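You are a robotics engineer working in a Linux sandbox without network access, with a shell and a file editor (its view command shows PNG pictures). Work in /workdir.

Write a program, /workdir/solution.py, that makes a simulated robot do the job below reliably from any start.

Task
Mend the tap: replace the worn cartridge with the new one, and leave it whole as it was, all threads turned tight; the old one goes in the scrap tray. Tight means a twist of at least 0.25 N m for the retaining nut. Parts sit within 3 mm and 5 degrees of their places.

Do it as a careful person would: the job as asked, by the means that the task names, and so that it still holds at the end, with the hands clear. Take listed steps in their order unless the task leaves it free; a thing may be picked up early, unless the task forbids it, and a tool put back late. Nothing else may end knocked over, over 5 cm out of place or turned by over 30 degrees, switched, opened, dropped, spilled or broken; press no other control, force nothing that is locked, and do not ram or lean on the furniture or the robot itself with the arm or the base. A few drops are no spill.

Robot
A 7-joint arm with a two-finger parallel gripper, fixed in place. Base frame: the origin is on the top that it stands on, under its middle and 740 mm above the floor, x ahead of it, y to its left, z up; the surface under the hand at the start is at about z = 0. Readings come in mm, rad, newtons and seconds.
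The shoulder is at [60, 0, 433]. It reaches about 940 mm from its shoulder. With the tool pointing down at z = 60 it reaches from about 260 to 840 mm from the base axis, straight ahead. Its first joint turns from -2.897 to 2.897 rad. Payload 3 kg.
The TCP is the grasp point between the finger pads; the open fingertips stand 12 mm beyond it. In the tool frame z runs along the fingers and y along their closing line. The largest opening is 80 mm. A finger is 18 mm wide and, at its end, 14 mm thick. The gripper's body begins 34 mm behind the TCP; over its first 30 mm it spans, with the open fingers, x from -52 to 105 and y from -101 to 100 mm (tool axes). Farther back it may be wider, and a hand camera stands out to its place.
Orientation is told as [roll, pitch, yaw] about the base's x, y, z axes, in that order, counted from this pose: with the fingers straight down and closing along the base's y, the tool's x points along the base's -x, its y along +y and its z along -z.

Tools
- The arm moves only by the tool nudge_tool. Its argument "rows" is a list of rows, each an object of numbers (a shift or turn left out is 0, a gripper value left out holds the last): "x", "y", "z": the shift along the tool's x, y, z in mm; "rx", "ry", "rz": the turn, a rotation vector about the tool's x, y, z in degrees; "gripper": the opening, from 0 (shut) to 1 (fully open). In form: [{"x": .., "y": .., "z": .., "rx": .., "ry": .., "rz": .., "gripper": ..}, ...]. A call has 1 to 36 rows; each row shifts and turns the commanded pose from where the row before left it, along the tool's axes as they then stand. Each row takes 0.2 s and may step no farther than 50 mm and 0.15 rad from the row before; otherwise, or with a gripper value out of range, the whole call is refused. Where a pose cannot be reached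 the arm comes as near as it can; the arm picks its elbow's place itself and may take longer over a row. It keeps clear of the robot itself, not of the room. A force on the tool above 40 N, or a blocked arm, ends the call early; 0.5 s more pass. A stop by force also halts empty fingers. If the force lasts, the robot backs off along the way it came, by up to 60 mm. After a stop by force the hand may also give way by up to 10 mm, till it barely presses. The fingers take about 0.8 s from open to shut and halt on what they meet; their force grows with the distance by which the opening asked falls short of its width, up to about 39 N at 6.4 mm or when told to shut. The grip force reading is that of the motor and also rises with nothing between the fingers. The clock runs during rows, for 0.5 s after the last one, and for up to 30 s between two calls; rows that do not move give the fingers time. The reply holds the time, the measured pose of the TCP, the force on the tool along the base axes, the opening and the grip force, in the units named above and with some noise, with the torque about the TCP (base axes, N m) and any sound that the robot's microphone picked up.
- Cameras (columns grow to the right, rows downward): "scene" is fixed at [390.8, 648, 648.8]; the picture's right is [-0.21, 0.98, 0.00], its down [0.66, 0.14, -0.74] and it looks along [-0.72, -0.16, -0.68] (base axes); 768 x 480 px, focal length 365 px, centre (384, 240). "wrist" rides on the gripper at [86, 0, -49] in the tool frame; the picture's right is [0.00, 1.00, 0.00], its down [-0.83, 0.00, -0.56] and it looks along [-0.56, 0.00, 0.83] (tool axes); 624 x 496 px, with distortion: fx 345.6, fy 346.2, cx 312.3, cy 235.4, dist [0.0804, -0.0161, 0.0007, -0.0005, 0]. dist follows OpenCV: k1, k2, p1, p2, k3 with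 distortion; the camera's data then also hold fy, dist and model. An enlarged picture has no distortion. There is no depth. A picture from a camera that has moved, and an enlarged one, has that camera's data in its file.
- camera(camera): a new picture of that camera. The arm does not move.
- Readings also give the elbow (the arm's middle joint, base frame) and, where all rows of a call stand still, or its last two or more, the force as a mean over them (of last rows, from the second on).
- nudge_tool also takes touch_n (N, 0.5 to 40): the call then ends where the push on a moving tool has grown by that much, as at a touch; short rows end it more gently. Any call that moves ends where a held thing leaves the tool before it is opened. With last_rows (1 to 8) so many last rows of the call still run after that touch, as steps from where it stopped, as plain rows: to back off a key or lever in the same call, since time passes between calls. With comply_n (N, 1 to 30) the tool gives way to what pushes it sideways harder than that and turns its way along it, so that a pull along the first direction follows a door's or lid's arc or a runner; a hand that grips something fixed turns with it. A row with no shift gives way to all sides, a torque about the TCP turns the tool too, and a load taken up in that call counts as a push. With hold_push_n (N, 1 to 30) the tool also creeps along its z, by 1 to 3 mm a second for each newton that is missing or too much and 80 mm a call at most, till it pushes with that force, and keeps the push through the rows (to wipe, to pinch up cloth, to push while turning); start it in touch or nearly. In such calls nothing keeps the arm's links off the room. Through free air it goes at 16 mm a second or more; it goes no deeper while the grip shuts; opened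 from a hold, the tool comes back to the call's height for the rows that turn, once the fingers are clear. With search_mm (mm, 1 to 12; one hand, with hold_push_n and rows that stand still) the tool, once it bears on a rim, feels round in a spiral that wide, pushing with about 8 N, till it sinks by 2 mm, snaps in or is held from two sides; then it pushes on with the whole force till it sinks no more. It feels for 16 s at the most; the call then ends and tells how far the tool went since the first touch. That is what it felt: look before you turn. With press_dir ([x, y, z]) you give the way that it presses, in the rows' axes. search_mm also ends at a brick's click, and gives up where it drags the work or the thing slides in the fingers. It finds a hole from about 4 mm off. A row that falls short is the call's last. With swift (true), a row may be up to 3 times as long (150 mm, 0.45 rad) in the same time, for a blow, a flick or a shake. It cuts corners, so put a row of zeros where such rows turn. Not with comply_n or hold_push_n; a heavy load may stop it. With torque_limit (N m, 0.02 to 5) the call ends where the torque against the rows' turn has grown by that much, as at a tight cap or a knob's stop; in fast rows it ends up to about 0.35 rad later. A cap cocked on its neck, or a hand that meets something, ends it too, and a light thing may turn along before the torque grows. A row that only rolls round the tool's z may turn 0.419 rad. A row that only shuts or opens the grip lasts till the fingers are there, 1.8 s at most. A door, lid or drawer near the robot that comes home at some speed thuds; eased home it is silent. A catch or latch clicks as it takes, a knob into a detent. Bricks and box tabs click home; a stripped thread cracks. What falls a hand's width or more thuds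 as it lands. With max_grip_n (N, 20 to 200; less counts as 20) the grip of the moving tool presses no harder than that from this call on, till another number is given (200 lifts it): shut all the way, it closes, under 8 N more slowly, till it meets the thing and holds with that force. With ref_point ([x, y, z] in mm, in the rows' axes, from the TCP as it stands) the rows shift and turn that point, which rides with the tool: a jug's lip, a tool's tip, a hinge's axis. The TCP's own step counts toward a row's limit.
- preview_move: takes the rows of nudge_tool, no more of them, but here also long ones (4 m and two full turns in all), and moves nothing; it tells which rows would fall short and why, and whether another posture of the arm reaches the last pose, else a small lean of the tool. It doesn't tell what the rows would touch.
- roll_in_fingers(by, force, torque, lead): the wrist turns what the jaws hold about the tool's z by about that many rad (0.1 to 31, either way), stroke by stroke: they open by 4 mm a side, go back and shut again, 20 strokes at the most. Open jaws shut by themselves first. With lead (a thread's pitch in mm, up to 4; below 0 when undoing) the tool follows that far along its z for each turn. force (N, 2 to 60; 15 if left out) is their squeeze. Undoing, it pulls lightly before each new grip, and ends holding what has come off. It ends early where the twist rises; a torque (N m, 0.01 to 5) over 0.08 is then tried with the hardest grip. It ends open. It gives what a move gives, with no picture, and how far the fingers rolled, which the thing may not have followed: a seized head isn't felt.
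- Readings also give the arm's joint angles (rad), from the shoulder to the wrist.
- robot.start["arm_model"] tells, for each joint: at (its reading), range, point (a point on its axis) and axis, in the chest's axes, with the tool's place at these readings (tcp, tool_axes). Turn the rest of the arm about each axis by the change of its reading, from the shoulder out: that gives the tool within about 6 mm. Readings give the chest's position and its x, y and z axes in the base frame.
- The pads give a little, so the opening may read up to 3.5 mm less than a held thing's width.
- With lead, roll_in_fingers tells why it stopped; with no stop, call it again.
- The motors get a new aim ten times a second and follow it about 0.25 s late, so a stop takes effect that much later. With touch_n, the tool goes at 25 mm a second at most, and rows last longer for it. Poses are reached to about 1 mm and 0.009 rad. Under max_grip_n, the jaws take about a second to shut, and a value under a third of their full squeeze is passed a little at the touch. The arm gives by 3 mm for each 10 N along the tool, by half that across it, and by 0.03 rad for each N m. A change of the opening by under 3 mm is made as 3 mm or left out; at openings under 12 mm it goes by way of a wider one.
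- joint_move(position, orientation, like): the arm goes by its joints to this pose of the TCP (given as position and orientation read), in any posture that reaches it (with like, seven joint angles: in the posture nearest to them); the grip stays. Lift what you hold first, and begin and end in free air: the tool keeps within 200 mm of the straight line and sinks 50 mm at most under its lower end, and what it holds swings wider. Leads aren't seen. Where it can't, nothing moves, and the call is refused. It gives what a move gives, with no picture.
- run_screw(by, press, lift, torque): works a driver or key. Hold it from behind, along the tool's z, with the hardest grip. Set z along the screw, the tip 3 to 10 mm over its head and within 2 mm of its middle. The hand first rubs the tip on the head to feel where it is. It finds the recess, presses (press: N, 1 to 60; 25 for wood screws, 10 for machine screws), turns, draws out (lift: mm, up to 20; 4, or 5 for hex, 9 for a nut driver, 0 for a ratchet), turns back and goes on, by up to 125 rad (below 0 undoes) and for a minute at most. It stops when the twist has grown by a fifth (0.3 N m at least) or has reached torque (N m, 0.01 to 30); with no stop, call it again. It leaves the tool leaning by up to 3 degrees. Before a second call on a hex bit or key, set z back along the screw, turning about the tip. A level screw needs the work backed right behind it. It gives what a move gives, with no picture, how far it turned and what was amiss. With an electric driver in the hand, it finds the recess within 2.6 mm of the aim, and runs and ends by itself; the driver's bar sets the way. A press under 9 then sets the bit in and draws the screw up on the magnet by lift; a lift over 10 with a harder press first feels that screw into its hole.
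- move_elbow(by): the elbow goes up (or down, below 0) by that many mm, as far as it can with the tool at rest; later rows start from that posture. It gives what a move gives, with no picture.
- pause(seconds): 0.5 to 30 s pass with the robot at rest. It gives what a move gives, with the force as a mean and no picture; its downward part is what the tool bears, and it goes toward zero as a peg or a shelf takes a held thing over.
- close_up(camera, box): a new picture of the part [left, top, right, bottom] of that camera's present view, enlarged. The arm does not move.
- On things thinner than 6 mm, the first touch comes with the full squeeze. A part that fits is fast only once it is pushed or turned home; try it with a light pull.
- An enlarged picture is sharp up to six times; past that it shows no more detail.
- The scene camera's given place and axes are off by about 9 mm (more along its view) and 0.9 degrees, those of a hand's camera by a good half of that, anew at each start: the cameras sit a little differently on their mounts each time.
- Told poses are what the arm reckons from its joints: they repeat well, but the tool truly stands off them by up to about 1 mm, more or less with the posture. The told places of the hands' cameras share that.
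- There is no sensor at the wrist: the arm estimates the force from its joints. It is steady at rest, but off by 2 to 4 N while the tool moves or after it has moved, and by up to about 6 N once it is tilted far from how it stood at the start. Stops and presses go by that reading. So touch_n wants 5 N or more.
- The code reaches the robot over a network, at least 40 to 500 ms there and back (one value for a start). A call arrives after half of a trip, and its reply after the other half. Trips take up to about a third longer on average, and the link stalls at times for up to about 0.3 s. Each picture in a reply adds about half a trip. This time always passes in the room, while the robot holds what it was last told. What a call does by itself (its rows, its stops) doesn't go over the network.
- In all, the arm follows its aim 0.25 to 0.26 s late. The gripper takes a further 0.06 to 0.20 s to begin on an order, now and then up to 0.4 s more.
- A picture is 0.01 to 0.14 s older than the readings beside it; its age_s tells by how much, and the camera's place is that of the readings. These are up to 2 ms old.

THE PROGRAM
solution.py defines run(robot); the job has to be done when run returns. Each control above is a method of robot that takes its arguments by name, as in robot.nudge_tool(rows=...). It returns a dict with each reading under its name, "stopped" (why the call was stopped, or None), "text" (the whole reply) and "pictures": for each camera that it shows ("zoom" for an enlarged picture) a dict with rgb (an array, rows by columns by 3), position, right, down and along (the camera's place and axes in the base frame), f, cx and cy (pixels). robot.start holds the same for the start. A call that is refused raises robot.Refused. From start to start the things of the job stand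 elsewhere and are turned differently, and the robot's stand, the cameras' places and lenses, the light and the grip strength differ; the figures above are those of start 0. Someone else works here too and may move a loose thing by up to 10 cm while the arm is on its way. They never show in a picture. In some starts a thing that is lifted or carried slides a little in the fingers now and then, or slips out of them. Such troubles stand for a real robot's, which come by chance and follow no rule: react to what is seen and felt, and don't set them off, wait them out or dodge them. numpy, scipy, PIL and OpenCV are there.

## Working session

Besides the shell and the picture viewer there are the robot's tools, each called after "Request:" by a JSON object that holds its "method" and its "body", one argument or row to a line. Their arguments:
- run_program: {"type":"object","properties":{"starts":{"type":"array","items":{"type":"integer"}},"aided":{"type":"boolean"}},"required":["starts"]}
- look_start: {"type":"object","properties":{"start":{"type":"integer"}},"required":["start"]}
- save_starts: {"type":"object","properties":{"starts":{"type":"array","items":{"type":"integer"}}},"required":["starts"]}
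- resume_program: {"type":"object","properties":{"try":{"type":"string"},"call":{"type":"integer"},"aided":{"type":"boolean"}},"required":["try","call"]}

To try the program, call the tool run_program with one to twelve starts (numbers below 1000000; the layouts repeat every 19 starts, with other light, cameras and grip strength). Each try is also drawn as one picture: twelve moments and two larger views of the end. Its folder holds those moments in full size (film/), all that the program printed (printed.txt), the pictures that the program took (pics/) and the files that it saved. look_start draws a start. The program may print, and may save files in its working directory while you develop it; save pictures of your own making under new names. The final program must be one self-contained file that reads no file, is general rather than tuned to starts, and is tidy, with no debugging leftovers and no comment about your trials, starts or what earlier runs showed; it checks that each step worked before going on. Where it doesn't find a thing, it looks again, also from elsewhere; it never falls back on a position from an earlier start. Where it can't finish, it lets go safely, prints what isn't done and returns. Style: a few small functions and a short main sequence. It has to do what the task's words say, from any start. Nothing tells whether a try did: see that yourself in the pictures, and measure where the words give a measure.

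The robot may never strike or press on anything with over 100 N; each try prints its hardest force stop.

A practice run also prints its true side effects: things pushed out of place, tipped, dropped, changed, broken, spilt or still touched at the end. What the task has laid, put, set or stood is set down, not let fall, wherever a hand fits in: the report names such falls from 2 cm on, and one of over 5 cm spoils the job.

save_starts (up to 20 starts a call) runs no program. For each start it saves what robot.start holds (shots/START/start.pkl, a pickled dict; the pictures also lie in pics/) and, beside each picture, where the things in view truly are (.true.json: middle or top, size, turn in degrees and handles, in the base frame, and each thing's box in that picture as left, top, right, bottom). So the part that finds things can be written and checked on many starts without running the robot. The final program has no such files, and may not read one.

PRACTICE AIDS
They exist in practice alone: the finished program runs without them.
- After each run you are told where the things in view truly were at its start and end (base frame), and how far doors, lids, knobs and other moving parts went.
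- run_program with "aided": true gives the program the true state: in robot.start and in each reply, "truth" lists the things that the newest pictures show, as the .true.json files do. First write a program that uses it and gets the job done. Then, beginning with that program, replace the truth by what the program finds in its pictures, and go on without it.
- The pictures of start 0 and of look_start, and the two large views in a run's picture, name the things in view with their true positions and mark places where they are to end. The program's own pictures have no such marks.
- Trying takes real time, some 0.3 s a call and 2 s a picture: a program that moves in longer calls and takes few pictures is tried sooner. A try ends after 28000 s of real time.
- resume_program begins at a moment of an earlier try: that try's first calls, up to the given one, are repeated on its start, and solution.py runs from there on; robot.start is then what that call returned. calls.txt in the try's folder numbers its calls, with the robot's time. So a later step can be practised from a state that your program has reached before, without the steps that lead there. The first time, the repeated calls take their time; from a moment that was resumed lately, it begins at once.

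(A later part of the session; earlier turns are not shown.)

View /workdir/tmp/a.png

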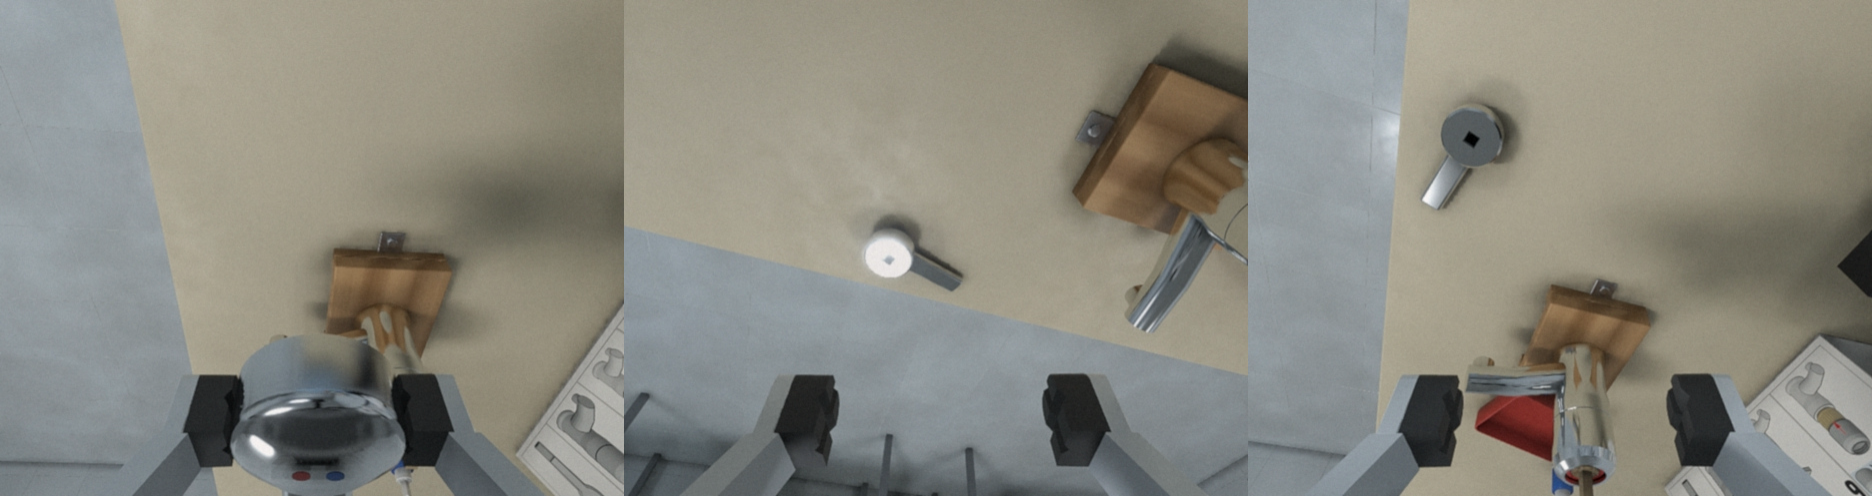

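Request:
{"method": "run_program", "body": {
  "starts": [20,22,23,24,25,27,29,30,31,32,33,34],
  "aided": true
}}

```text
start 20: the program ran to its end; ended at 1139 s after 773 calls; force stops 1, the hardest at 40 N; side effects: none; picture: runs/025_start20/film.png
truly, at the start (base frame, mm): new cartridge middle [629.0, 501.0, 37.0], turned -31.0 degrees; cover dome middle [406.0, 174.0, 126.0], turned 45.0 degrees; mixer lever middle [427.0, 153.0, 167.0], turned 45.0 degrees; scrap tray top [585.0, 315.0, 4.0], turned -97.0 degrees; tap leaflet middle [199.0, 409.0, 133.0], turned 28.0 degrees
truly, at the end (base frame, mm): cover dome middle [406.0, 174.0, 126.0], turned 45.0 degrees; mixer lever middle [428.0, 154.0, 167.0], turned 48.0 degrees; worn cartridge middle [587.0, 313.0, 41.0], turned 48.0 degrees; scrap tray top [585.0, 315.0, 4.0], turned -97.0 degrees; scrap tray middle [585.0, 315.0, 14.0], turned -97.0 degrees; tap leaflet middle [199.0, 409.0, 133.0], turned 28.0 degrees
114 TROUBLE the limiter ring sits askew in the fingers
544 TROUBLE the nut does not get tight
826 TROUBLE the dome has been moved
949 TROUBLE the lever does not go in
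1041 TROUBLE the lever does not go in
returned

start 22: the program ran to its end; ended at 260 s after 159 calls; force stops 0; side effects: none; picture: runs/025_start22/film.png
truly, at the start (base frame, mm): new cartridge middle [280.0, 224.0, 37.0], turned -50.0 degrees; cover dome middle [443.0, 462.0, 126.0], turned -135.0 degrees; mixer lever middle [421.0, 484.0, 167.0], turned -135.0 degrees; scrap tray top [436.0, 302.0, 4.0], turned -154.0 degrees
truly, at the end (base frame, mm): new cartridge middle [280.0, 224.0, 37.0], turned -50.0 degrees; limiter ring middle [443.0, 462.0, 140.0], turned -135.0 degrees; retaining nut middle [443.0, 462.0, 122.0], turned -135.0 degrees; cover dome middle [443.0, 462.0, 126.0], turned -135.0 degrees; mixer lever middle [405.0, 370.0, 29.0], turned -18.0 degrees; worn cartridge middle [442.0, 463.0, 129.0], turned -135.0 degrees; scrap tray top [440.0, 299.0, 4.0], turned -154.0 degrees; scrap tray middle [440.0, 299.0, 14.0], turned -154.0 degrees; tap leaflet middle [512.0, 46.0, 133.0], turned -143.0 degrees
64 TROUBLE a part slipped out of the fingers
98 TROUBLE the lever was not found
143 TROUBLE the lever was not found
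185 TROUBLE the lever was not found
220 TROUBLE the lever was not found
257 TROUBLE the lever was not found
259 Stopped, as the lever was not found. Not done: park the lever, park the dome, park the limiter ring, park the retaining nut, scrap the worn cartridge, refit the new cartridge, refit the retaining nut, refit the limiter ring, refit the dome, refit the lever
returned

start 23: the program ran to its end; ended at 1480 s after 861 calls; force stops 1, the hardest at 40 N; side effects: none; picture: runs/025_start23/film.png
truly, at the start (base frame, mm): new cartridge middle [685.0, -54.0, 37.0], turned 170.0 degrees; cover dome middle [410.0, -164.0, 126.0], turned 0.0 degrees; mixer lever middle [410.0, -194.0, 167.0], turned 0.0 degrees; scrap tray top [535.0, -66.0, 4.0], turned 123.0 degrees; scrap tray middle [535.0, -66.0, 14.0], turned 123.0 degrees
truly, at the end (base frame, mm): cover dome middle [410.0, -164.0, 126.0], turned 0.0 degrees; mixer lever middle [410.0, -194.0, 167.0], turned 0.0 degrees; worn cartridge middle [535.0, -66.0, 41.0], turned 11.0 degrees; scrap tray top [535.0, -66.0, 4.0], turned 123.0 degrees; scrap tray middle [535.0, -66.0, 14.0], turned 123.0 degrees; tap leaflet middle [520.0, 184.0, 133.0], turned 4.0 degrees
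507 TROUBLE the nut does not get tight
763 TROUBLE the nut does not get tight
1018 TROUBLE the nut does not get tight
1130 TROUBLE the nut does not turn
returned

start 24: the program ran to its end; ended at 290 s after 182 calls; force stops 0; side effects: none; picture: runs/025_start24/film.png
truly, at the start (base frame, mm): new cartridge middle [663.0, -261.0, 37.0], turned -60.0 degrees; cover dome middle [410.0, -214.0, 126.0], turned 0.0 degrees; mixer lever middle [410.0, -244.0, 167.0], turned 0.0 degrees; scrap tray top [604.0, -131.0, 4.0], turned -18.0 degrees
truly, at the end (base frame, mm): new cartridge middle [663.0, -261.0, 37.0], turned -60.0 degrees; limiter ring middle [410.0, -214.0, 140.0], turned 0.0 degrees; retaining nut middle [410.0, -214.0, 122.0], turned 0.0 degrees; cover dome middle [410.0, -214.0, 126.0], turned 0.0 degrees; mixer lever middle [247.0, -236.0, 15.0], turned 139.0 degrees; worn cartridge middle [410.0, -215.0, 129.0], turned 0.0 degrees; scrap tray top [604.0, -131.0, 4.0], turned -18.0 degrees; scrap tray middle [604.0, -131.0, 14.0], turned -18.0 degrees; tap leaflet middle [540.0, 125.0, 133.0], turned -4.0 degrees
79 TROUBLE a part slipped out of the fingers
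115 TROUBLE the lever was not found
155 TROUBLE the lever was not found
197 TROUBLE the lever was not found
240 TROUBLE the lever was not found
283 TROUBLE the lever was not found
289 Stopped, as the lever was not found. Not done: park the lever, park the dome, park the limiter ring, park the retaining nut, scrap the worn cartridge, refit the new cartridge, refit the retaining nut, refit the limiter ring, refit the dome, refit the lever
returned

start 25: the program ran to its end; ended at 2024 s after 1046 calls; force stops 0; side effects: none; picture: runs/025_start25/film.png
truly, at the start (base frame, mm): new cartridge middle [347.0, 372.0, 37.0], turned 140.0 degrees; cover dome middle [335.0, 174.0, 126.0], turned 45.0 degrees; mixer lever middle [356.0, 153.0, 167.0], turned 45.0 degrees; scrap tray top [469.0, 302.0, 4.0], turned -158.0 degrees; tap leaflet middle [167.0, 477.0, 133.0], turned 52.0 degrees
truly, at the end (base frame, mm): new cartridge middle [336.0, 173.0, 129.0], turned 46.0 degrees; limiter ring middle [626.0, 375.0, 5.0], turned 77.0 degrees; retaining nut middle [335.0, 174.0, 122.0], turned -61.0 degrees; cover dome middle [507.0, 464.0, 22.0], turned 59.0 degrees; mixer lever middle [622.0, 214.0, 15.0], turned 68.0 degrees; worn cartridge middle [474.0, 303.0, 41.0], turned 81.0 degrees; scrap tray top [469.0, 302.0, 4.0], turned -158.0 degrees; scrap tray middle [469.0, 302.0, 14.0], turned -158.0 degrees; tap leaflet middle [167.0, 477.0, 133.0], turned 52.0 degrees
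567 TROUBLE the nut does not get tight
846 TROUBLE the nut does not get tight
1141 TROUBLE the nut does not get tight
1427 TROUBLE the nut does not get tight
1715 TROUBLE the nut does not get tight
2006 TROUBLE the nut does not get tight
2022 Stopped, as the nut does not get tight. Not done: refit the retaining nut, refit the limiter ring, refit the dome, refit the lever
returned

start 27: the program ran to its end; ended at 1747 s after 964 calls; force stops 2, the hardest at 40 N; side effects: none; picture: runs/025_start27/film.png
truly, at the start (base frame, mm): new cartridge middle [534.0, -346.0, 37.0], turned -114.0 degrees; cover dome middle [410.0, -264.0, 126.0], turned 0.0 degrees; mixer lever middle [410.0, -294.0, 167.0], turned 0.0 degrees; scrap tray top [534.0, -151.0, 4.0], turned 121.0 degrees; scrap tray middle [534.0, -151.0, 14.0], turned 121.0 degrees; tap leaflet middle [481.0, 86.0, 133.0], turned -2.0 degrees
truly, at the end (base frame, mm): new cartridge middle [410.0, -265.0, 129.0], turned -1.0 degrees; limiter ring middle [671.0, -269.0, 5.0], turned 13.0 degrees; retaining nut middle [410.0, -264.0, 122.0], turned 46.0 degrees; cover dome middle [220.0, -404.0, 22.0], turned -91.0 degrees; mixer lever middle [247.0, -307.0, 15.0], turned 73.0 degrees; worn cartridge middle [534.0, -153.0, 41.0], turned -98.0 degrees; scrap tray top [534.0, -151.0, 4.0], turned 121.0 degrees; scrap tray middle [534.0, -151.0, 14.0], turned 121.0 degrees; tap leaflet middle [481.0, 86.0, 133.0], turned -2.0 degrees
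559 TROUBLE the nut does not get tight
828 TROUBLE the nut does not get tight
942 TROUBLE the nut does not turn
1203 TROUBLE the nut does not get tight
1470 TROUBLE the nut does not get tight
1737 TROUBLE the nut does not get tight
1746 Stopped, as the nut does not get tight. Not done: refit the retaining nut, refit the limiter ring, refit the dome, refit the lever
returned

start 29: the program ran to its end; ended at 1684 s after 1040 calls; force stops 0; side effects: none; picture: runs/025_start29/film.png
truly, at the start (base frame, mm): new cartridge middle [293.0, -473.0, 37.0], turned 16.0 degrees; cover dome middle [209.0, -300.0, 126.0], turned -45.0 degrees; mixer lever middle [188.0, -321.0, 167.0], turned -45.0 degrees; scrap tray top [475.0, -407.0, 4.0], turned -129.0 degrees
truly, at the end (base frame, mm): new cartridge middle [208.0, -301.0, 129.0], turned -45.0 degrees; limiter ring middle [460.0, -571.0, 5.0], turned 23.0 degrees; retaining nut middle [209.0, -300.0, 122.0], turned 41.0 degrees; cover dome middle [10.0, -330.0, 22.0], turned -50.0 degrees; mixer lever middle [353.0, -611.0, 15.0], turned 99.0 degrees; worn cartridge middle [475.0, -409.0, 41.0], turned 25.0 degrees; scrap tray top [475.0, -407.0, 4.0], turned -129.0 degrees; tap leaflet middle [474.0, -109.0, 133.0], turned -50.0 degrees; scrap tray middle [475.0, -407.0, 14.0], turned -129.0 degrees
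476 TROUBLE the nut does not get tight
715 TROUBLE the nut does not get tight
949 TROUBLE the nut does not get tight
1195 TROUBLE the nut does not get tight
1434 TROUBLE the nut does not get tight
1674 TROUBLE the nut does not get tight
1684 Stopped, as the nut does not get tight. Not done: refit the retaining nut, refit the limiter ring, refit the dome, refit the lever
returned

start 30: the program ran to its end; ended at 508 s after 360 calls; force stops 0; side effects: none; picture: runs/025_start30/film.png
truly, at the start (base frame, mm): new cartridge middle [556.0, 563.0, 37.0], turned -137.0 degrees; cover dome middle [335.0, 245.0, 126.0], turned 45.0 degrees; mixer lever middle [356.0, 224.0, 167.0], turned 45.0 degrees; scrap tray top [457.0, 439.0, 4.0], turned 57.0 degrees; scrap tray middle [457.0, 439.0, 14.0], turned 57.0 degrees; tap leaflet middle [175.0, 545.0, 133.0], turned 46.0 degrees
truly, at the end (base frame, mm): new cartridge middle [556.0, 563.0, 37.0], turned -137.0 degrees; limiter ring middle [384.0, 60.0, 5.0], turned 11.0 degrees; retaining nut middle [594.0, 420.0, 14.0], turned 19.0 degrees; cover dome middle [638.0, 360.0, 22.0], turned 5.0 degrees; mixer lever middle [558.0, 300.0, 15.0], turned -167.0 degrees; worn cartridge middle [329.0, 250.0, 146.0], turned 56.0 degrees; scrap tray top [457.0, 439.0, 4.0], turned 57.0 degrees; scrap tray middle [457.0, 439.0, 14.0], turned 57.0 degrees; tap leaflet middle [175.0, 545.0, 133.0], turned 46.0 degrees
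248 TROUBLE a part slipped out of the fingers
296 TROUBLE the worn cartridge was not found
344 TROUBLE the worn cartridge was not found
390 TROUBLE the worn cartridge was not found
443 TROUBLE the worn cartridge was not found
498 TROUBLE the worn cartridge was not found
507 Stopped, as the worn cartridge was not found. Not done: scrap the worn cartridge, refit the new cartridge, refit the retaining nut, refit the limiter ring, refit the dome, refit the lever
returned

start 31: the program ran to its end; ended at 1780 s after 1075 calls; force stops 0; side effects: none; picture: runs/025_start31/film.png
truly, at the start (base frame, mm): new cartridge middle [659.0, 259.0, 37.0], turned -52.0 degrees; cover dome middle [406.0, 103.0, 126.0], turned 45.0 degrees; mixer lever middle [427.0, 82.0, 167.0], turned 45.0 degrees; scrap tray top [409.0, 283.0, 4.0], turned 11.0 degrees; tap leaflet middle [305.0, 522.0, 133.0], turned 45.0 degrees
truly, at the end (base frame, mm): new cartridge middle [407.0, 102.0, 129.0], turned 44.0 degrees; limiter ring middle [356.0, -151.0, 5.0], turned 32.0 degrees; retaining nut middle [406.0, 103.0, 122.0], turned 99.0 degrees; cover dome middle [640.0, 119.0, 22.0], turned 40.0 degrees; mixer lever middle [416.0, -66.0, 15.0], turned 150.0 degrees; worn cartridge middle [412.0, 284.0, 41.0], turned 98.0 degrees; scrap tray top [409.0, 283.0, 4.0], turned 11.0 degrees; scrap tray middle [409.0, 283.0, 14.0], turned 11.0 degrees
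531 TROUBLE the nut does not get tight
777 TROUBLE the nut does not get tight
1029 TROUBLE the nut does not get tight
1269 TROUBLE the nut does not get tight
1526 TROUBLE the nut does not get tight
1771 TROUBLE the nut does not get tight
1779 Stopped, as the nut does not get tight. Not done: refit the retaining nut, refit the limiter ring, refit the dome, refit the lever
returned

start 32: the program ran to its end; ended at 1745 s after 1066 calls; force stops 0; side effects: none; picture: runs/025_start32/film.png
truly, at the start (base frame, mm): new cartridge middle [592.0, 601.0, 37.0], turned -127.0 degrees; cover dome middle [335.0, 245.0, 126.0], turned 45.0 degrees; mixer lever middle [356.0, 223.0, 167.0], turned 45.0 degrees; scrap tray top [526.0, 399.0, 4.0], turned -99.0 degrees; tap leaflet middle [206.0, 518.0, 133.0], turned 45.0 degrees
truly, at the end (base frame, mm): new cartridge middle [336.0, 244.0, 129.0], turned 44.0 degrees; retaining nut middle [335.0, 245.0, 122.0], turned 100.0 degrees; cover dome middle [566.0, 224.0, 22.0], turned 87.0 degrees; mixer lever middle [682.0, 306.0, 15.0], turned 73.0 degrees; worn cartridge middle [531.0, 399.0, 41.0], turned 44.0 degrees; scrap tray top [526.0, 399.0, 4.0], turned -99.0 degrees; tap leaflet middle [206.0, 518.0, 133.0], turned 45.0 degrees; scrap tray middle [526.0, 399.0, 14.0], turned -99.0 degrees
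522 TROUBLE the nut does not get tight
756 TROUBLE the nut does not get tight
996 TROUBLE the nut does not get tight
1241 TROUBLE the nut does not get tight
1487 TROUBLE the nut does not get tight
1735 TROUBLE the nut does not get tight
1745 Stopped, as the nut does not get tight. Not done: refit the retaining nut, refit the limiter ring, refit the dome, refit the lever
returned

start 33: the program ran to its end; ended at 281 s after 167 calls; force stops 0; side effects: none; picture: runs/025_start33/film.png
truly, at the start (base frame, mm): new cartridge middle [377.0, 404.0, 37.0], turned -35.0 degrees; cover dome middle [371.0, 139.0, 126.0], turned 45.0 degrees; mixer lever middle [392.0, 117.0, 167.0], turned 45.0 degrees; scrap tray top [540.0, 234.0, 4.0], turned -68.0 degrees; tap leaflet middle [216.0, 465.0, 133.0], turned 45.0 degrees
truly, at the end (base frame, mm): new cartridge middle [377.0, 404.0, 37.0], turned -35.0 degrees; limiter ring middle [371.0, 139.0, 140.0], turned 45.0 degrees; cover dome middle [371.0, 139.0, 126.0], turned 45.0 degrees; mixer lever middle [399.0, -49.0, 15.0], turned 152.0 degrees; worn cartridge middle [372.0, 138.0, 129.0], turned 45.0 degrees; scrap tray top [540.0, 234.0, 4.0], turned -68.0 degrees; scrap tray middle [540.0, 234.0, 14.0], turned -68.0 degrees
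70 TROUBLE the lever sits askew in the fingers
107 TROUBLE the lever sits askew in the fingers
146 TROUBLE the lever sits askew in the fingers
184 TROUBLE the lever sits askew in the fingers
223 TROUBLE the lever sits askew in the fingers
262 TROUBLE the lever sits askew in the fingers
280 Stopped, as the lever sits askew in the fingers. Not done: park the lever, park the dome, park the limiter ring, park the retaining nut, scrap the worn cartridge, refit the new cartridge, refit the retaining nut, refit the limiter ring, refit the dome, refit the lever
returned

start 34: the program ran to its end; ended at 835 s after 511 calls; force stops 0; side effects: none; picture: runs/025_start34/film.png
truly, at the start (base frame, mm): new cartridge middle [48.0, 361.0, 37.0], turned -103.0 degrees; cover dome middle [301.0, 604.0, 126.0], turned -135.0 degrees; mixer lever middle [280.0, 625.0, 167.0], turned -135.0 degrees; scrap tray top [197.0, 444.0, 4.0], turned 145.0 degrees; tap leaflet middle [479.0, 269.0, 133.0], turned -139.0 degrees
truly, at the end (base frame, mm): cover dome middle [301.0, 604.0, 126.0], turned -135.0 degrees; mixer lever middle [280.0, 625.0, 167.0], turned -135.0 degrees; worn cartridge middle [195.0, 446.0, 41.0], turned -127.0 degrees; scrap tray middle [197.0, 444.0, 14.0], turned 145.0 degrees; tap leaflet middle [479.0, 269.0, 133.0], turned -139.0 degrees
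355 TROUBLE the retaining nut has been moved
674 TROUBLE the lever does not go in
772 TROUBLE the lever does not go in
returned
```

```bash
cd /workdir; cat > lg <<'E'
#!/bin/sh
# lg RUN FROM_T TO_T [width]
awk -v a=$2 -v b=$3 '$1+0>=a && $1+0<=b' runs/$1/log.txt | sed 's/stopped in row/STOP/; s/the force on the tool changed by as much as was asked.*/touch/; s/; the commanded pose.*//; s/  */ /g; s/retaining //g; s/limiter //g' | cut -c1-${4:-200}
E
chmod +x lg; grep stroke runs/025_start29/log.txt | head -16; ./lg 025_start29 395 430; grep stroke runs/025_start34/log.txt | head -16
```

```text
 355.5    stroke 180.02322463846923 0.13 180.02322463846923
 365.4    stroke 180.36728579470793 0.19999999999999998 360.39051043317716
 374.8    stroke 180.30964624014533 -0.1 540.7001566733225
 383.7    stroke 179.90863307944312 -0.11 720.6087897527656
 392.5    stroke 180.36665553972472 -0.03 900.9754452924903
 402.4    stroke 180.5962970252355 0.13 1081.571742317726
 411.3    stroke 180.19542710449292 -0.19999999999999998 1261.7671694222188
 425.3    stroke 180.02333923010468 0.06000000000000001 1441.7905086523235
 433.3    stroke 12.834254610930408 0.19 1454.624763263254
 439.6    stroke 22.63183290766751 -0.14 1477.2565961709215
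 445.3    stroke 0.286478897565388 -0.08 1477.5430750684868
 450.7    stroke 0.6876639457924085 -0.08 1478.2307390142792
 456.2    stroke 1.718873385392456 -0.19999999999999998 1479.9496123996717
 461.9    stroke 3.4950425502979954 0.010000000000000009 1483.4446549499696
 467.1    stroke 3.495157141933433 0.07999999999999999 1486.9398120919031
 472.2    stroke 2.4642341821524525 -0.24 1489.4040462740556
 396.6 #238 nudge_9 [ 209.6 -300.8 139.5 72.2 0.1 -0.3] F [0.2, 0.3, -0.6] Tz -0.23 gap 61.6 q3 0.2 
 397.4 #239 nudge_1 [ 209.7 -300.5 138.2 71.8 0.2 -0.2] F [0.6, 0.6, 0.3] Tz -0.17 gap 61.6 q3 0.2 
 399.2 #240 nudge_2 [ 209.8 -300.5 138.3 71.8 -0.2 0.1] F [0.8, -0.8, 1.3] Tz -0.16 gap 48.6 q3 0.1 
 402.4 #241 nudge_9 {'torque_limit': 0.4} [ 210. -298.4 137.6 -108.8 0.2 -0.1] F [-0.3, 3.0, 0.8] Tz -0.03 gap 48.6 q3 -0.2 
 402.4 stroke 180.5962970252355 0.13 1081.571742317726
 402.4 > new_bite([ 208.78 -299.53 135.88 71.62 -0.04 -0.11])
 404.0 #242 nudge_2 [ 210. -298.4 137.6 -109. 0.2 -0.1] F [0.6, -0.8, 0.8] Tz 0.01 gap 61.6 q3 -0.2 
 406.4 #243 nudge_9 [ 209.1 -300.7 138.8 72.4 -0.2 0.3] F [0.2, 1.0, -0.9] Tz -0.04 gap 61.6 q3 0.1 
 407.2 #244 nudge_1 [ 209.9 -300.6 137.5 71.8 -0.2 -0.3] F [0.4, 0.8, 0.0] Tz 0.1 gap 61.6 q3 0.1 
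 408.9 #245 nudge_2 [ 209.4 -300.5 137.7 71.7 -0.2 -0.2] F [-0.1, 0.9, 1.0] Tz -0.01 gap 48.6 q3 0.1 
 411.3 #246 nudge_9 {'torque_limit': 0.4} [ 210. -298.4 137. -108.5 -0.1 -0.1] F [1.2, 4.5, 0.5] Tz -0.21 gap 48.4 q3 -0.2 
 411.3 stroke 180.19542710449292 -0.19999999999999998 1261.7671694222188
 411.3 > new_bite([ 208.78 -299.53 135.13 71.62 -0.04 -0.11])
 412.5 #247 nudge_2 [ 210.2 -300.8 138. -108.4 -0.3 -0.5] F [0.0, 0.7, 1.2] Tz -0.23 gap 61.6 q3 -0.2 
 414.9 #248 nudge_9 [ 209.9 -300.5 137.6 72.2 -0.3 -0.1] F [0.7, -2.2, 0.8] Tz -0.28 gap 61.6 q3 0.1 
 415.6 #249 nudge_1 [ 209.8 -300.4 137.1 71.7 -0.3 -0.1] F [1.0, -1.7, 1.2] Tz -0.15 gap 61.6 q3 0.1 
 417.5 #250 nudge_2 [ 209.5 -300.5 137.1 71.6 0. -0.3] F [-0.1, -0.9, 2.0] Tz -0.14 gap 48.6 q3 0.2 
 425.3 #251 nudge_36 {'torque_limit': 0.4} [ 209.9 -298.8 136.6 -108.4 0.2 -0.2] F [0.4, 3.1, -0.6] Tz -0.08 gap 48.4 q3 -0.2 
 425.3 stroke 180.02333923010468 0.06000000000000001 1441.7905086523235
 425.3 > new_bite([ 208.78 -299.53 134.39 71.62 -0.04 -0.11])
 426.9 #252 nudge_2 [ 209.9 -298.8 136.6 -108.4 0.1 -0.2] F [-0.2, -0.6, -1.0] Tz -0.12 gap 61.4 q3 -0.2 
 429.4 #253 nudge_9 [ 209.6 -300.4 137.4 71.7 -0. -0.1] F [-0.5, -0.1, 0.2] Tz -0.13 gap 61.4 q3 0.2 
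 396.5    stroke 180.09125232892154 -0.16 180.09125232892154
 406.1    stroke 180.60679975290384 0.010000000000000009 360.6980520818254
 416.0    stroke 180.4922368417722 0.06 541.1902889235976
 426.0    stroke 180.3764420665061 -0.09 721.5667309901037
 435.7    stroke 180.4345113403318 0.16999999999999998 902.0012423304355
 445.6    stroke 180.26216563467784 -0.1 1082.2634079651134
 455.2    stroke 180.60780243272177 -0.05 1262.871210397835
 470.2    stroke 180.03341223742126 0.020000000000000004 1442.9046226352564
 479.3    stroke 19.995854625230976 -0.41000000000000003 1462.9004772604874
 494.8    stroke 164.6785157523776 -0.31 1627.5789930128649
 502.6    stroke 2.979380534680274 0.33999999999999997 1630.5583735475452
```

```bash
cd /workdir && ./lg 025_start29 430 476 170 | grep -E "torque_limit|stroke"; ./lg 025_start34 470 510 200 | grep -E "torque_limit|stroke"; ./lg 025_start20 480 545 200 | grep -E "torque_limit|stroke"; grep -n "torque_limit" runs/025_start29/calls.txt | sed -n 9,11p | cut -c1-400
```

```text
 433.3 #256 nudge_36 {'torque_limit': 0.4} [ 209.3 -300.3 136.3 58.7 -0.2 -0. ] F [1.5, 1.3, 0.3] Tz -0.04 gap 48.4 q3 0.1 STOP 4: the torque grew by the amount asked
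 433.3 stroke 12.834254610930408 0.19 1454.624763263254
 439.6 #261 nudge_36 {'torque_limit': 0.4} [ 209.8 -299.5 136.3 49.3 0.1 -0.1] F [-0.5, -2.0, 0.1] Tz -0.26 gap 48.4 q3 0.1 STOP 6: the torque grew by the amount asked
 439.6 stroke 22.63183290766751 -0.14 1477.2565961709215
 445.3 #266 nudge_36 {'torque_limit': 0.4} [ 209.8 -299.7 136.4 71.6 -0.1 0. ] F [0.1, -1.0, 1.1] Tz -0.19 gap 48.4 q3 0.1 STOP 2: the torque grew by the amount asked
 445.3 stroke 0.286478897565388 -0.08 1477.5430750684868
 450.7 #271 nudge_36 {'torque_limit': 0.4} [ 209.7 -300. 136.3 71. -0.1 0. ] F [1.6, -1.7, 2.4] Tz -0.11 gap 48.4 q3 0.1 STOP 2: the torque grew by the amount asked
 450.7 stroke 0.6876639457924085 -0.08 1478.2307390142792
 456.2 #276 nudge_36 {'torque_limit': 0.4} [ 209.9 -300.2 136.4 70.2 -0.1 -0.1] F [0.4, -2.3, 0.4] Tz -0.29 gap 48.4 q3 0.1 STOP 2: the torque grew by the amount asked
 456.2 stroke 1.718873385392456 -0.19999999999999998 1479.9496123996717
 461.9 #281 nudge_36 {'torque_limit': 0.4} [ 209.9 -300. 136.2 68.1 -0.1 -0.1] F [-0.9, -2.5, 0.5] Tz -0.09 gap 48.4 q3 0.1 STOP 3: the torque grew by the amount asked
 461.9 stroke 3.4950425502979954 0.010000000000000009 1483.4446549499696
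 467.1 #286 nudge_36 {'torque_limit': 0.4} [ 209.9 -300. 136.2 67.9 -0.2 0.1] F [0.3, -0.5, 0.8] Tz -0.13 gap 48.4 q3 0.1 STOP 3: the torque grew by the amount asked
 467.1 stroke 3.495157141933433 0.07999999999999999 1486.9398120919031
 472.2 #291 nudge_36 {'torque_limit': 0.4} [ 210.1 -299.6 136.1 68.8 -0.2 0.2] F [2.6, 0.4, 3.8] Tz -0.32 gap 48.4 q3 0.1 STOP 3: the torque grew by the amount asked
 472.2 stroke 2.4642341821524525 -0.24 1489.4040462740556
 470.2 #263 nudge_36 {'torque_limit': 0.4} [302.2 604.3 135.2 23.1 0.3 -0.3] F [8.3, 8.9, -0.9] Tz 0.1 gap 48.3 q3 -0.2 
 470.2 stroke 180.03341223742126 0.020000000000000004 1442.9046226352564
 479.3 #268 nudge_36 {'torque_limit': 0.4} [298.2 603.7 136.4 183. 0.2 0.2] F [0.0, 1.8, 1.4] Tz -0.34 gap 48.3 q3 0.3 STOP 6: the torque grew by the amount asked
 479.3 stroke 19.995854625230976 -0.41000000000000003 1462.9004772604874
 494.8 #273 nudge_36 {'torque_limit': 0.4} [300. 603. 135.8 39.3 -0. 0. ] F [1.0, 2.2, 0.6] Tz -0.08 gap 48.8 q3 -0.2 STOP 35: the torque grew by the amount asked
 494.8 stroke 164.6785157523776 -0.31 1627.5789930128649
 502.6 #278 nudge_36 {'torque_limit': 0.4} [299.7 603.4 135.6 200.2 0. 0. ] F [0.9, 3.2, 0.4] Tz -0.07 gap 48.3 q3 0.4 STOP 3: the torque grew by the amount asked
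 502.6 stroke 2.979380534680274 0.33999999999999997 1630.5583735475452
 480.4 #300 nudge_9 {'torque_limit': 0.4} [407. 173.5 136.5 -18.1 0. -0.3] F [7.8, 0.7, 0.2] Tz -0.04 gap 49.0 q3 -0.3 
 480.4 stroke 180.48130439518457 -0.2 1262.9698651285885
 494.5 #305 nudge_36 {'torque_limit': 0.4} [407.1 173.7 135.3 -17.9 -0.1 -0.2] F [5.9, -2.3, -1.4] Tz 0.24 gap 49.0 q3 -0.3 
 494.5 stroke 179.96604345059157 0.18 1442.93590857918
 502.3 #310 nudge_36 {'torque_limit': 0.4} [405. 174.5 135.6 151.9 0.1 0.2] F [-0.1, 3.0, -0.4] Tz -0.28 gap 49.0 q3 0.2 STOP 3: the torque grew by the amount asked
 502.3 stroke 10.198648753328683 -0.26 1453.1345573325086
 507.8 #315 nudge_36 {'torque_limit': 0.4} [405.8 174. 135.4 157.1 0. 0.1] F [0.0, 0.4, 1.0] Tz -0.51 gap 48.4 q3 0.2 STOP 3: the torque grew by the amount asked
 507.8 stroke 5.0993243766643275 -0.46 1458.233881709173
 513.4 #320 nudge_36 {'torque_limit': 0.4} [405.7 174. 135.3 155.9 0.1 0.2] F [0.0, 1.5, 1.1] Tz -0.51 gap 48.4 q3 0.2 STOP 3: the torque grew by the amount asked
 513.4 stroke 6.818197762056769 -0.68 1465.0520794712297
 518.6 #325 nudge_36 {'torque_limit': 0.4} [405.5 174.1 135.2 154. -0.3 -0.1] F [-0.3, 2.2, -0.5] Tz -0.29 gap 48.4 q3 0.2 STOP 3: the torque grew by the amount asked
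 518.6 stroke 8.709302261381765 -0.08999999999999997 1473.7613817326114
 524.3 #330 nudge_36 {'torque_limit': 0.4} [405.5 174.1 135. 153.5 -0.1 -0.1] F [0.4, -0.7, -0.7] Tz -0.37 gap 48.4 q3 0.2 STOP 3: the torque grew by the amount asked
 524.3 stroke 8.880731232806426 -0.18 1482.642112965418
 529.5 #335 nudge_36 {'torque_limit': 0.4} [405.6 174. 136.3 160.7 -0.1 -0.2] F [-0.2, 0.3, -0.4] Tz -0.56 gap 48.7 q3 0.2 STOP 2: the torque grew by the amount asked
 529.5 stroke 2.005123099457819 -0.4600000000000001 1484.6472360648759
 534.6 #340 nudge_36 {'torque_limit': 0.4} [405.5 174.1 134.8 155.6 -0. -0.1] F [-0.5, -0.3, 0.6] Tz -0.53 gap 48.4 q3 0.2 STOP 3: the torque grew by the amount asked
 534.6 stroke 6.990085100596048 -0.65 1491.6373211654718
 540.1 #345 nudge_36 {'torque_limit': 0.4} [405.9 173.7 135.7 153.9 0. -0.2] F [-0.2, 0.0, -1.5] Tz -0.37 gap 48.4 q3 0.2 STOP 3: the torque grew by the amount asked
 540.1 stroke 8.594195039437608 -0.35 1500.2315162049094
```

```bash
cd /workdir && ./lg 025_start22 57 70 220; echo; ./lg 025_start24 68 92 220; echo; ./lg 025_start30 238 252 220
```

```text
 58.2 #37 nudge_2 [442.1 462.7 165.6 135. 0.1 0. ] F [0.9, -1.0, -0.3] Tz 0.06 gap 44.6 q3 -0.4 
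 58.2 < grasp = M[ -0.24 0. -12.94 0.05 0.06 0.11]
 60.2 #38 nudge_6 [442.6 462.5 179.1 135. 0. -0. ] F [-0.1, -1.4, -2.8] Tz -0.04 gap 44.6 q3 -0.4 {'heard': 'pop'}
 61.6 #39 nudge_3 [442.1 462.4 235.8 135. -0.1 0.1] F [0.6, -0.2, -2.0] Tz -0.26 gap 44.6 q3 -0.5 
 61.6 < take_off = M[ -0.24 0. -12.94 0.05 0.06 0.11]
 61.6 < free_spot(lever, -0.11) = ([235. 390. 0.], 110.83)
 61.6 > set_down(lever, M[ -0.24 0. -12.94 0.05 0.06 0.11], [235. 390. 0.], 110.83)
 64.0 #40 nudge_7 [236.9 391. 236.4 111.3 0.3 -0.1] F [0.5, -0.2, 0.2] Tz 0.06 gap 6.5 q3 -0.5 STOP 7: the held thing left the tool
 64.0 TROUBLE a part slipped out of the fingers
 64.0 > recover(lever)
 65.1 #41 nudge_2 [236.9 391. 236.3 111.3 0.3 -0. ] F [0.3, -0.3, 0.4] Tz -0.17 gap 0.0 q3 -0.5 
 65.1 > let_go(lever)
 66.9 #42 nudge_2 [236.9 391. 236.2 111.3 0.3 -0. ] F [0.3, -0.3, 0.4] Tz -0.17 gap 60.5 q3 -0.5 
 66.9 > pick_up(lever)
 66.9 > locate(lever)
 66.9 > watch([237.7 391.92 0. 111.33 -0. -0. ], 0)
 69.1 #43 nudge_7 [220. 354.8 236.6 65.3 0.2 -0.2] F [0.5, -0.9, -1.1] Tz -0.14 gap 60.5 q3 -0.4 
 69.1 #44 pic | lever [405.0, 370.0, 29.0] y-18 t89 z-5.0 | tray [440.0, 299.0, 14.0] y-154 t0 z0.0
 69.1 < patches((pic44), blue) = ()
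 69.1 > sight_standing(lever, [237.7 391.92 0. 111.33 -0. -0. ])
 69.1 #45 pic
 69.1 < find_dots(pic45, [237.7 391.92 25.1 ], 120) = None
 69.1 > watch([237.7 391.92 0. 111.33 -0. -0. ], 90)

 69.3 #40 nudge_32 [ 409.7 -214.2 235.6 -90.2 0.1 0.1] F [0.9, -2.8, 3.9] Tz 0.16 gap 62.2 q3 -0.2 
 70.3 #41 nudge_1 [ 409.6 -213.6 201.7 -90. -0.1 0.1] F [-2.4, -1.0, 1.5] Tz 0.07 gap 62.2 q3 -0.2 
 70.3 > grasp(lever, M[ 410.42 -214.44 151. -90.1 0. 0. ], [ 410.42 -214.44 163.5 -90.1 0. -0. ])
 72.4 #42 nudge_1 {'touch_n': 10} [ 409.2 -213.8 167.8 -90. -0.2 0.1] F [-1.2, -2.1, 0.6] Tz 0.01 gap 62.2 q3 -0.1 
 73.4 #43 nudge_1 {'touch_n': 10} [ 410. -213.3 164.5 -90. -0.2 0.1] F [-1.6, -1.5, 1.1] Tz 0.06 gap 62.2 q3 -0.1 
 75.4 #44 nudge_2 [ 409.8 -213.3 164.5 -90. -0.2 0.1] F [-1.6, -1.6, 1.0] Tz 0.05 gap 44.8 q3 -0.1 
 75.4 < grasp = M[ 0.28 0. -12.11 -0.09 0.11 0.17]
 77.4 #45 nudge_6 [ 409.4 -213.2 177.9 -90. -0.2 0.1] F [-0.8, -1.4, -0.7] Tz 0.01 gap 44.8 q3 -0.2 {'heard': 'pop'}
 78.7 #46 nudge_3 [ 409.7 -213.7 236.8 -90. -0.2 0.1] F [-1.7, -2.7, 2.0] Tz -0.02 gap 45.5 q3 -0.2 
 78.7 < take_off = M[ 0.28 0. -12.11 -0.09 0.11 0.17]
 78.7 < free_spot(lever, -0.17) = ([ 250. -330. 0.], 14.93)
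 78.7 > set_down(lever, M[ 0.28 0. -12.11 -0.09 0.11 0.17], [ 250. -330. 0.], 14.93)
 79.6 #47 nudge_14 [ 407.2 -215.9 236.7 -88.5 -0.2 -0. ] F [-2.4, -1.9, 1.3] Tz -0.05 gap 0.0 q3 -0.2 STOP 1: the held thing left the tool
 79.6 TROUBLE a part slipped out of the fingers
 79.6 > recover(lever)
 80.8 #48 nudge_2 [ 407.5 -216.2 236.6 -88.5 -0.2 0.1] F [-2.3, -2.3, 1.6] Tz -0.05 gap 0.0 q3 -0.2 
 80.8 > let_go(lever)
 82.5 #49 nudge_2 [ 407.5 -216.2 236.6 -88.5 -0.2 0.1] F [-2.4, -2.1, 1.6] Tz -0.05 gap 60.3 q3 -0.2 
 82.5 > height_on_tap(lever)
 86.0 #50 nudge_14 [ 409.2 -213.6 236.3 13.9 0.2 0.1] F [-0.5, -1.9, 1.9] Tz -0.05 gap 60.3 q3 -0.2 
 86.0 #51 pic | ring [410.0, -214.0, 140.0] y0 t0 z136.0 | nut [410.0, -214.0, 122.0] y0 t0 z108.0 | lever [247.0, -236.0, 15.0] y139 t0 z0.0 | cartridge [410.0, -215.0, 129.0] y0 t0 z92.0
 86.0 < fit(pic51, lever, M[ 410.42 -214.44 151. -90.1 0. 0. ]) = (M[ 410.44 -214.31 149.4 -92.63 -0. 0. ], 0.02)
 86.0 < height_on_tap = inf
 86.0 > pick_up(lever)
 86.0 > locate(lever)
 86.0 > watch([ 408.19 -217.02 0. -88.52 0. 0. ], 0)
 89.2 #52 nudge_7 [ 373.1 -195.1 236.5 -32. -0.2 -0.2] F [0.0, -1.7, 0.7] Tz 0.14 gap 60.3 q3 -0.2 
 89.2 #53 pic
 89.2 < patches((pic53), blue) = ([ 660. -260.])
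 89.2 > sight_standing(lever, [ 408.19 -217.02 0. -88.52 0. 0. ])
 89.2 #54 pic
 89.2 < find_dots(pic54, [ 408.19 -217.02 25.1 ], 120) = None
 89.2 > watch([ 408.19 -217.02 0. -88.52 0. 0. ], 90)

 239.5 #137 nudge_10 [335.5 243.9 236.9 86.5 0.4 -0. ] F [1.3, 0.1, -1.0] Tz -0.06 gap 53.3 q3 0.4 
 240.5 #138 nudge_2 [335.4 244.2 192.6 86.7 0.1 0.2] F [0.1, -0.8, 0.2] Tz 0.02 gap 53.3 q3 0.4 
 240.5 > grasp(worn cartridge, M[336.03 244.42 92. -44.98 0. 0. ], [336.03 244.42 132.3 86.52 -0. 0. ])
 243.3 #139 nudge_2 {'touch_n': 10} [335.1 244.5 136.3 86.7 0.2 0.2] F [0.4, -0.6, 0.2] Tz -0.04 gap 53.3 q3 0.2 
 244.1 #140 nudge_1 {'touch_n': 10} [334.9 244.6 134.1 86.7 -0.3 0. ] F [1.0, -0.6, 0.6] Tz -0.01 gap 53.3 q3 0.2 
 245.5 #141 nudge_2 [334.8 244.5 133.8 86.6 -0.3 0. ] F [0.4, -1.1, 0.5] Tz -0.06 gap 34.0 q3 0.2 
 245.5 < grasp = M[ 0.2 0. -40.31 -131.56 -0. -0.29]
 247.4 #142 nudge_6 [334.6 243.9 147.6 86.6 -0.3 0. ] F [-0.1, 0.4, -0.5] Tz -0.15 gap 34.0 q3 0.2 
 248.6 #143 nudge_4 [335.3 243.8 228.7 86.6 0.2 -0.1] F [1.3, 0.1, -0.6] Tz -0.19 gap 0.0 q3 0.4 STOP 4: the held thing left the tool
 248.6 TROUBLE a part slipped out of the fingers
 248.6 > recover(worn cartridge)
 249.6 #144 nudge_2 [335.1 243.6 228.6 86.6 -0. 0. ] F [1.0, -0.4, -0.6] Tz -0.15 gap 0.0 q3 0.4 
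 249.6 > let_go(worn cartridge)
 251.4 #145 nudge_2 [335.1 243.6 228.6 86.6 -0. 0. ] F [1.1, -0.4, -0.6] Tz -0.12 gap 51.1 q3 0.4 
```

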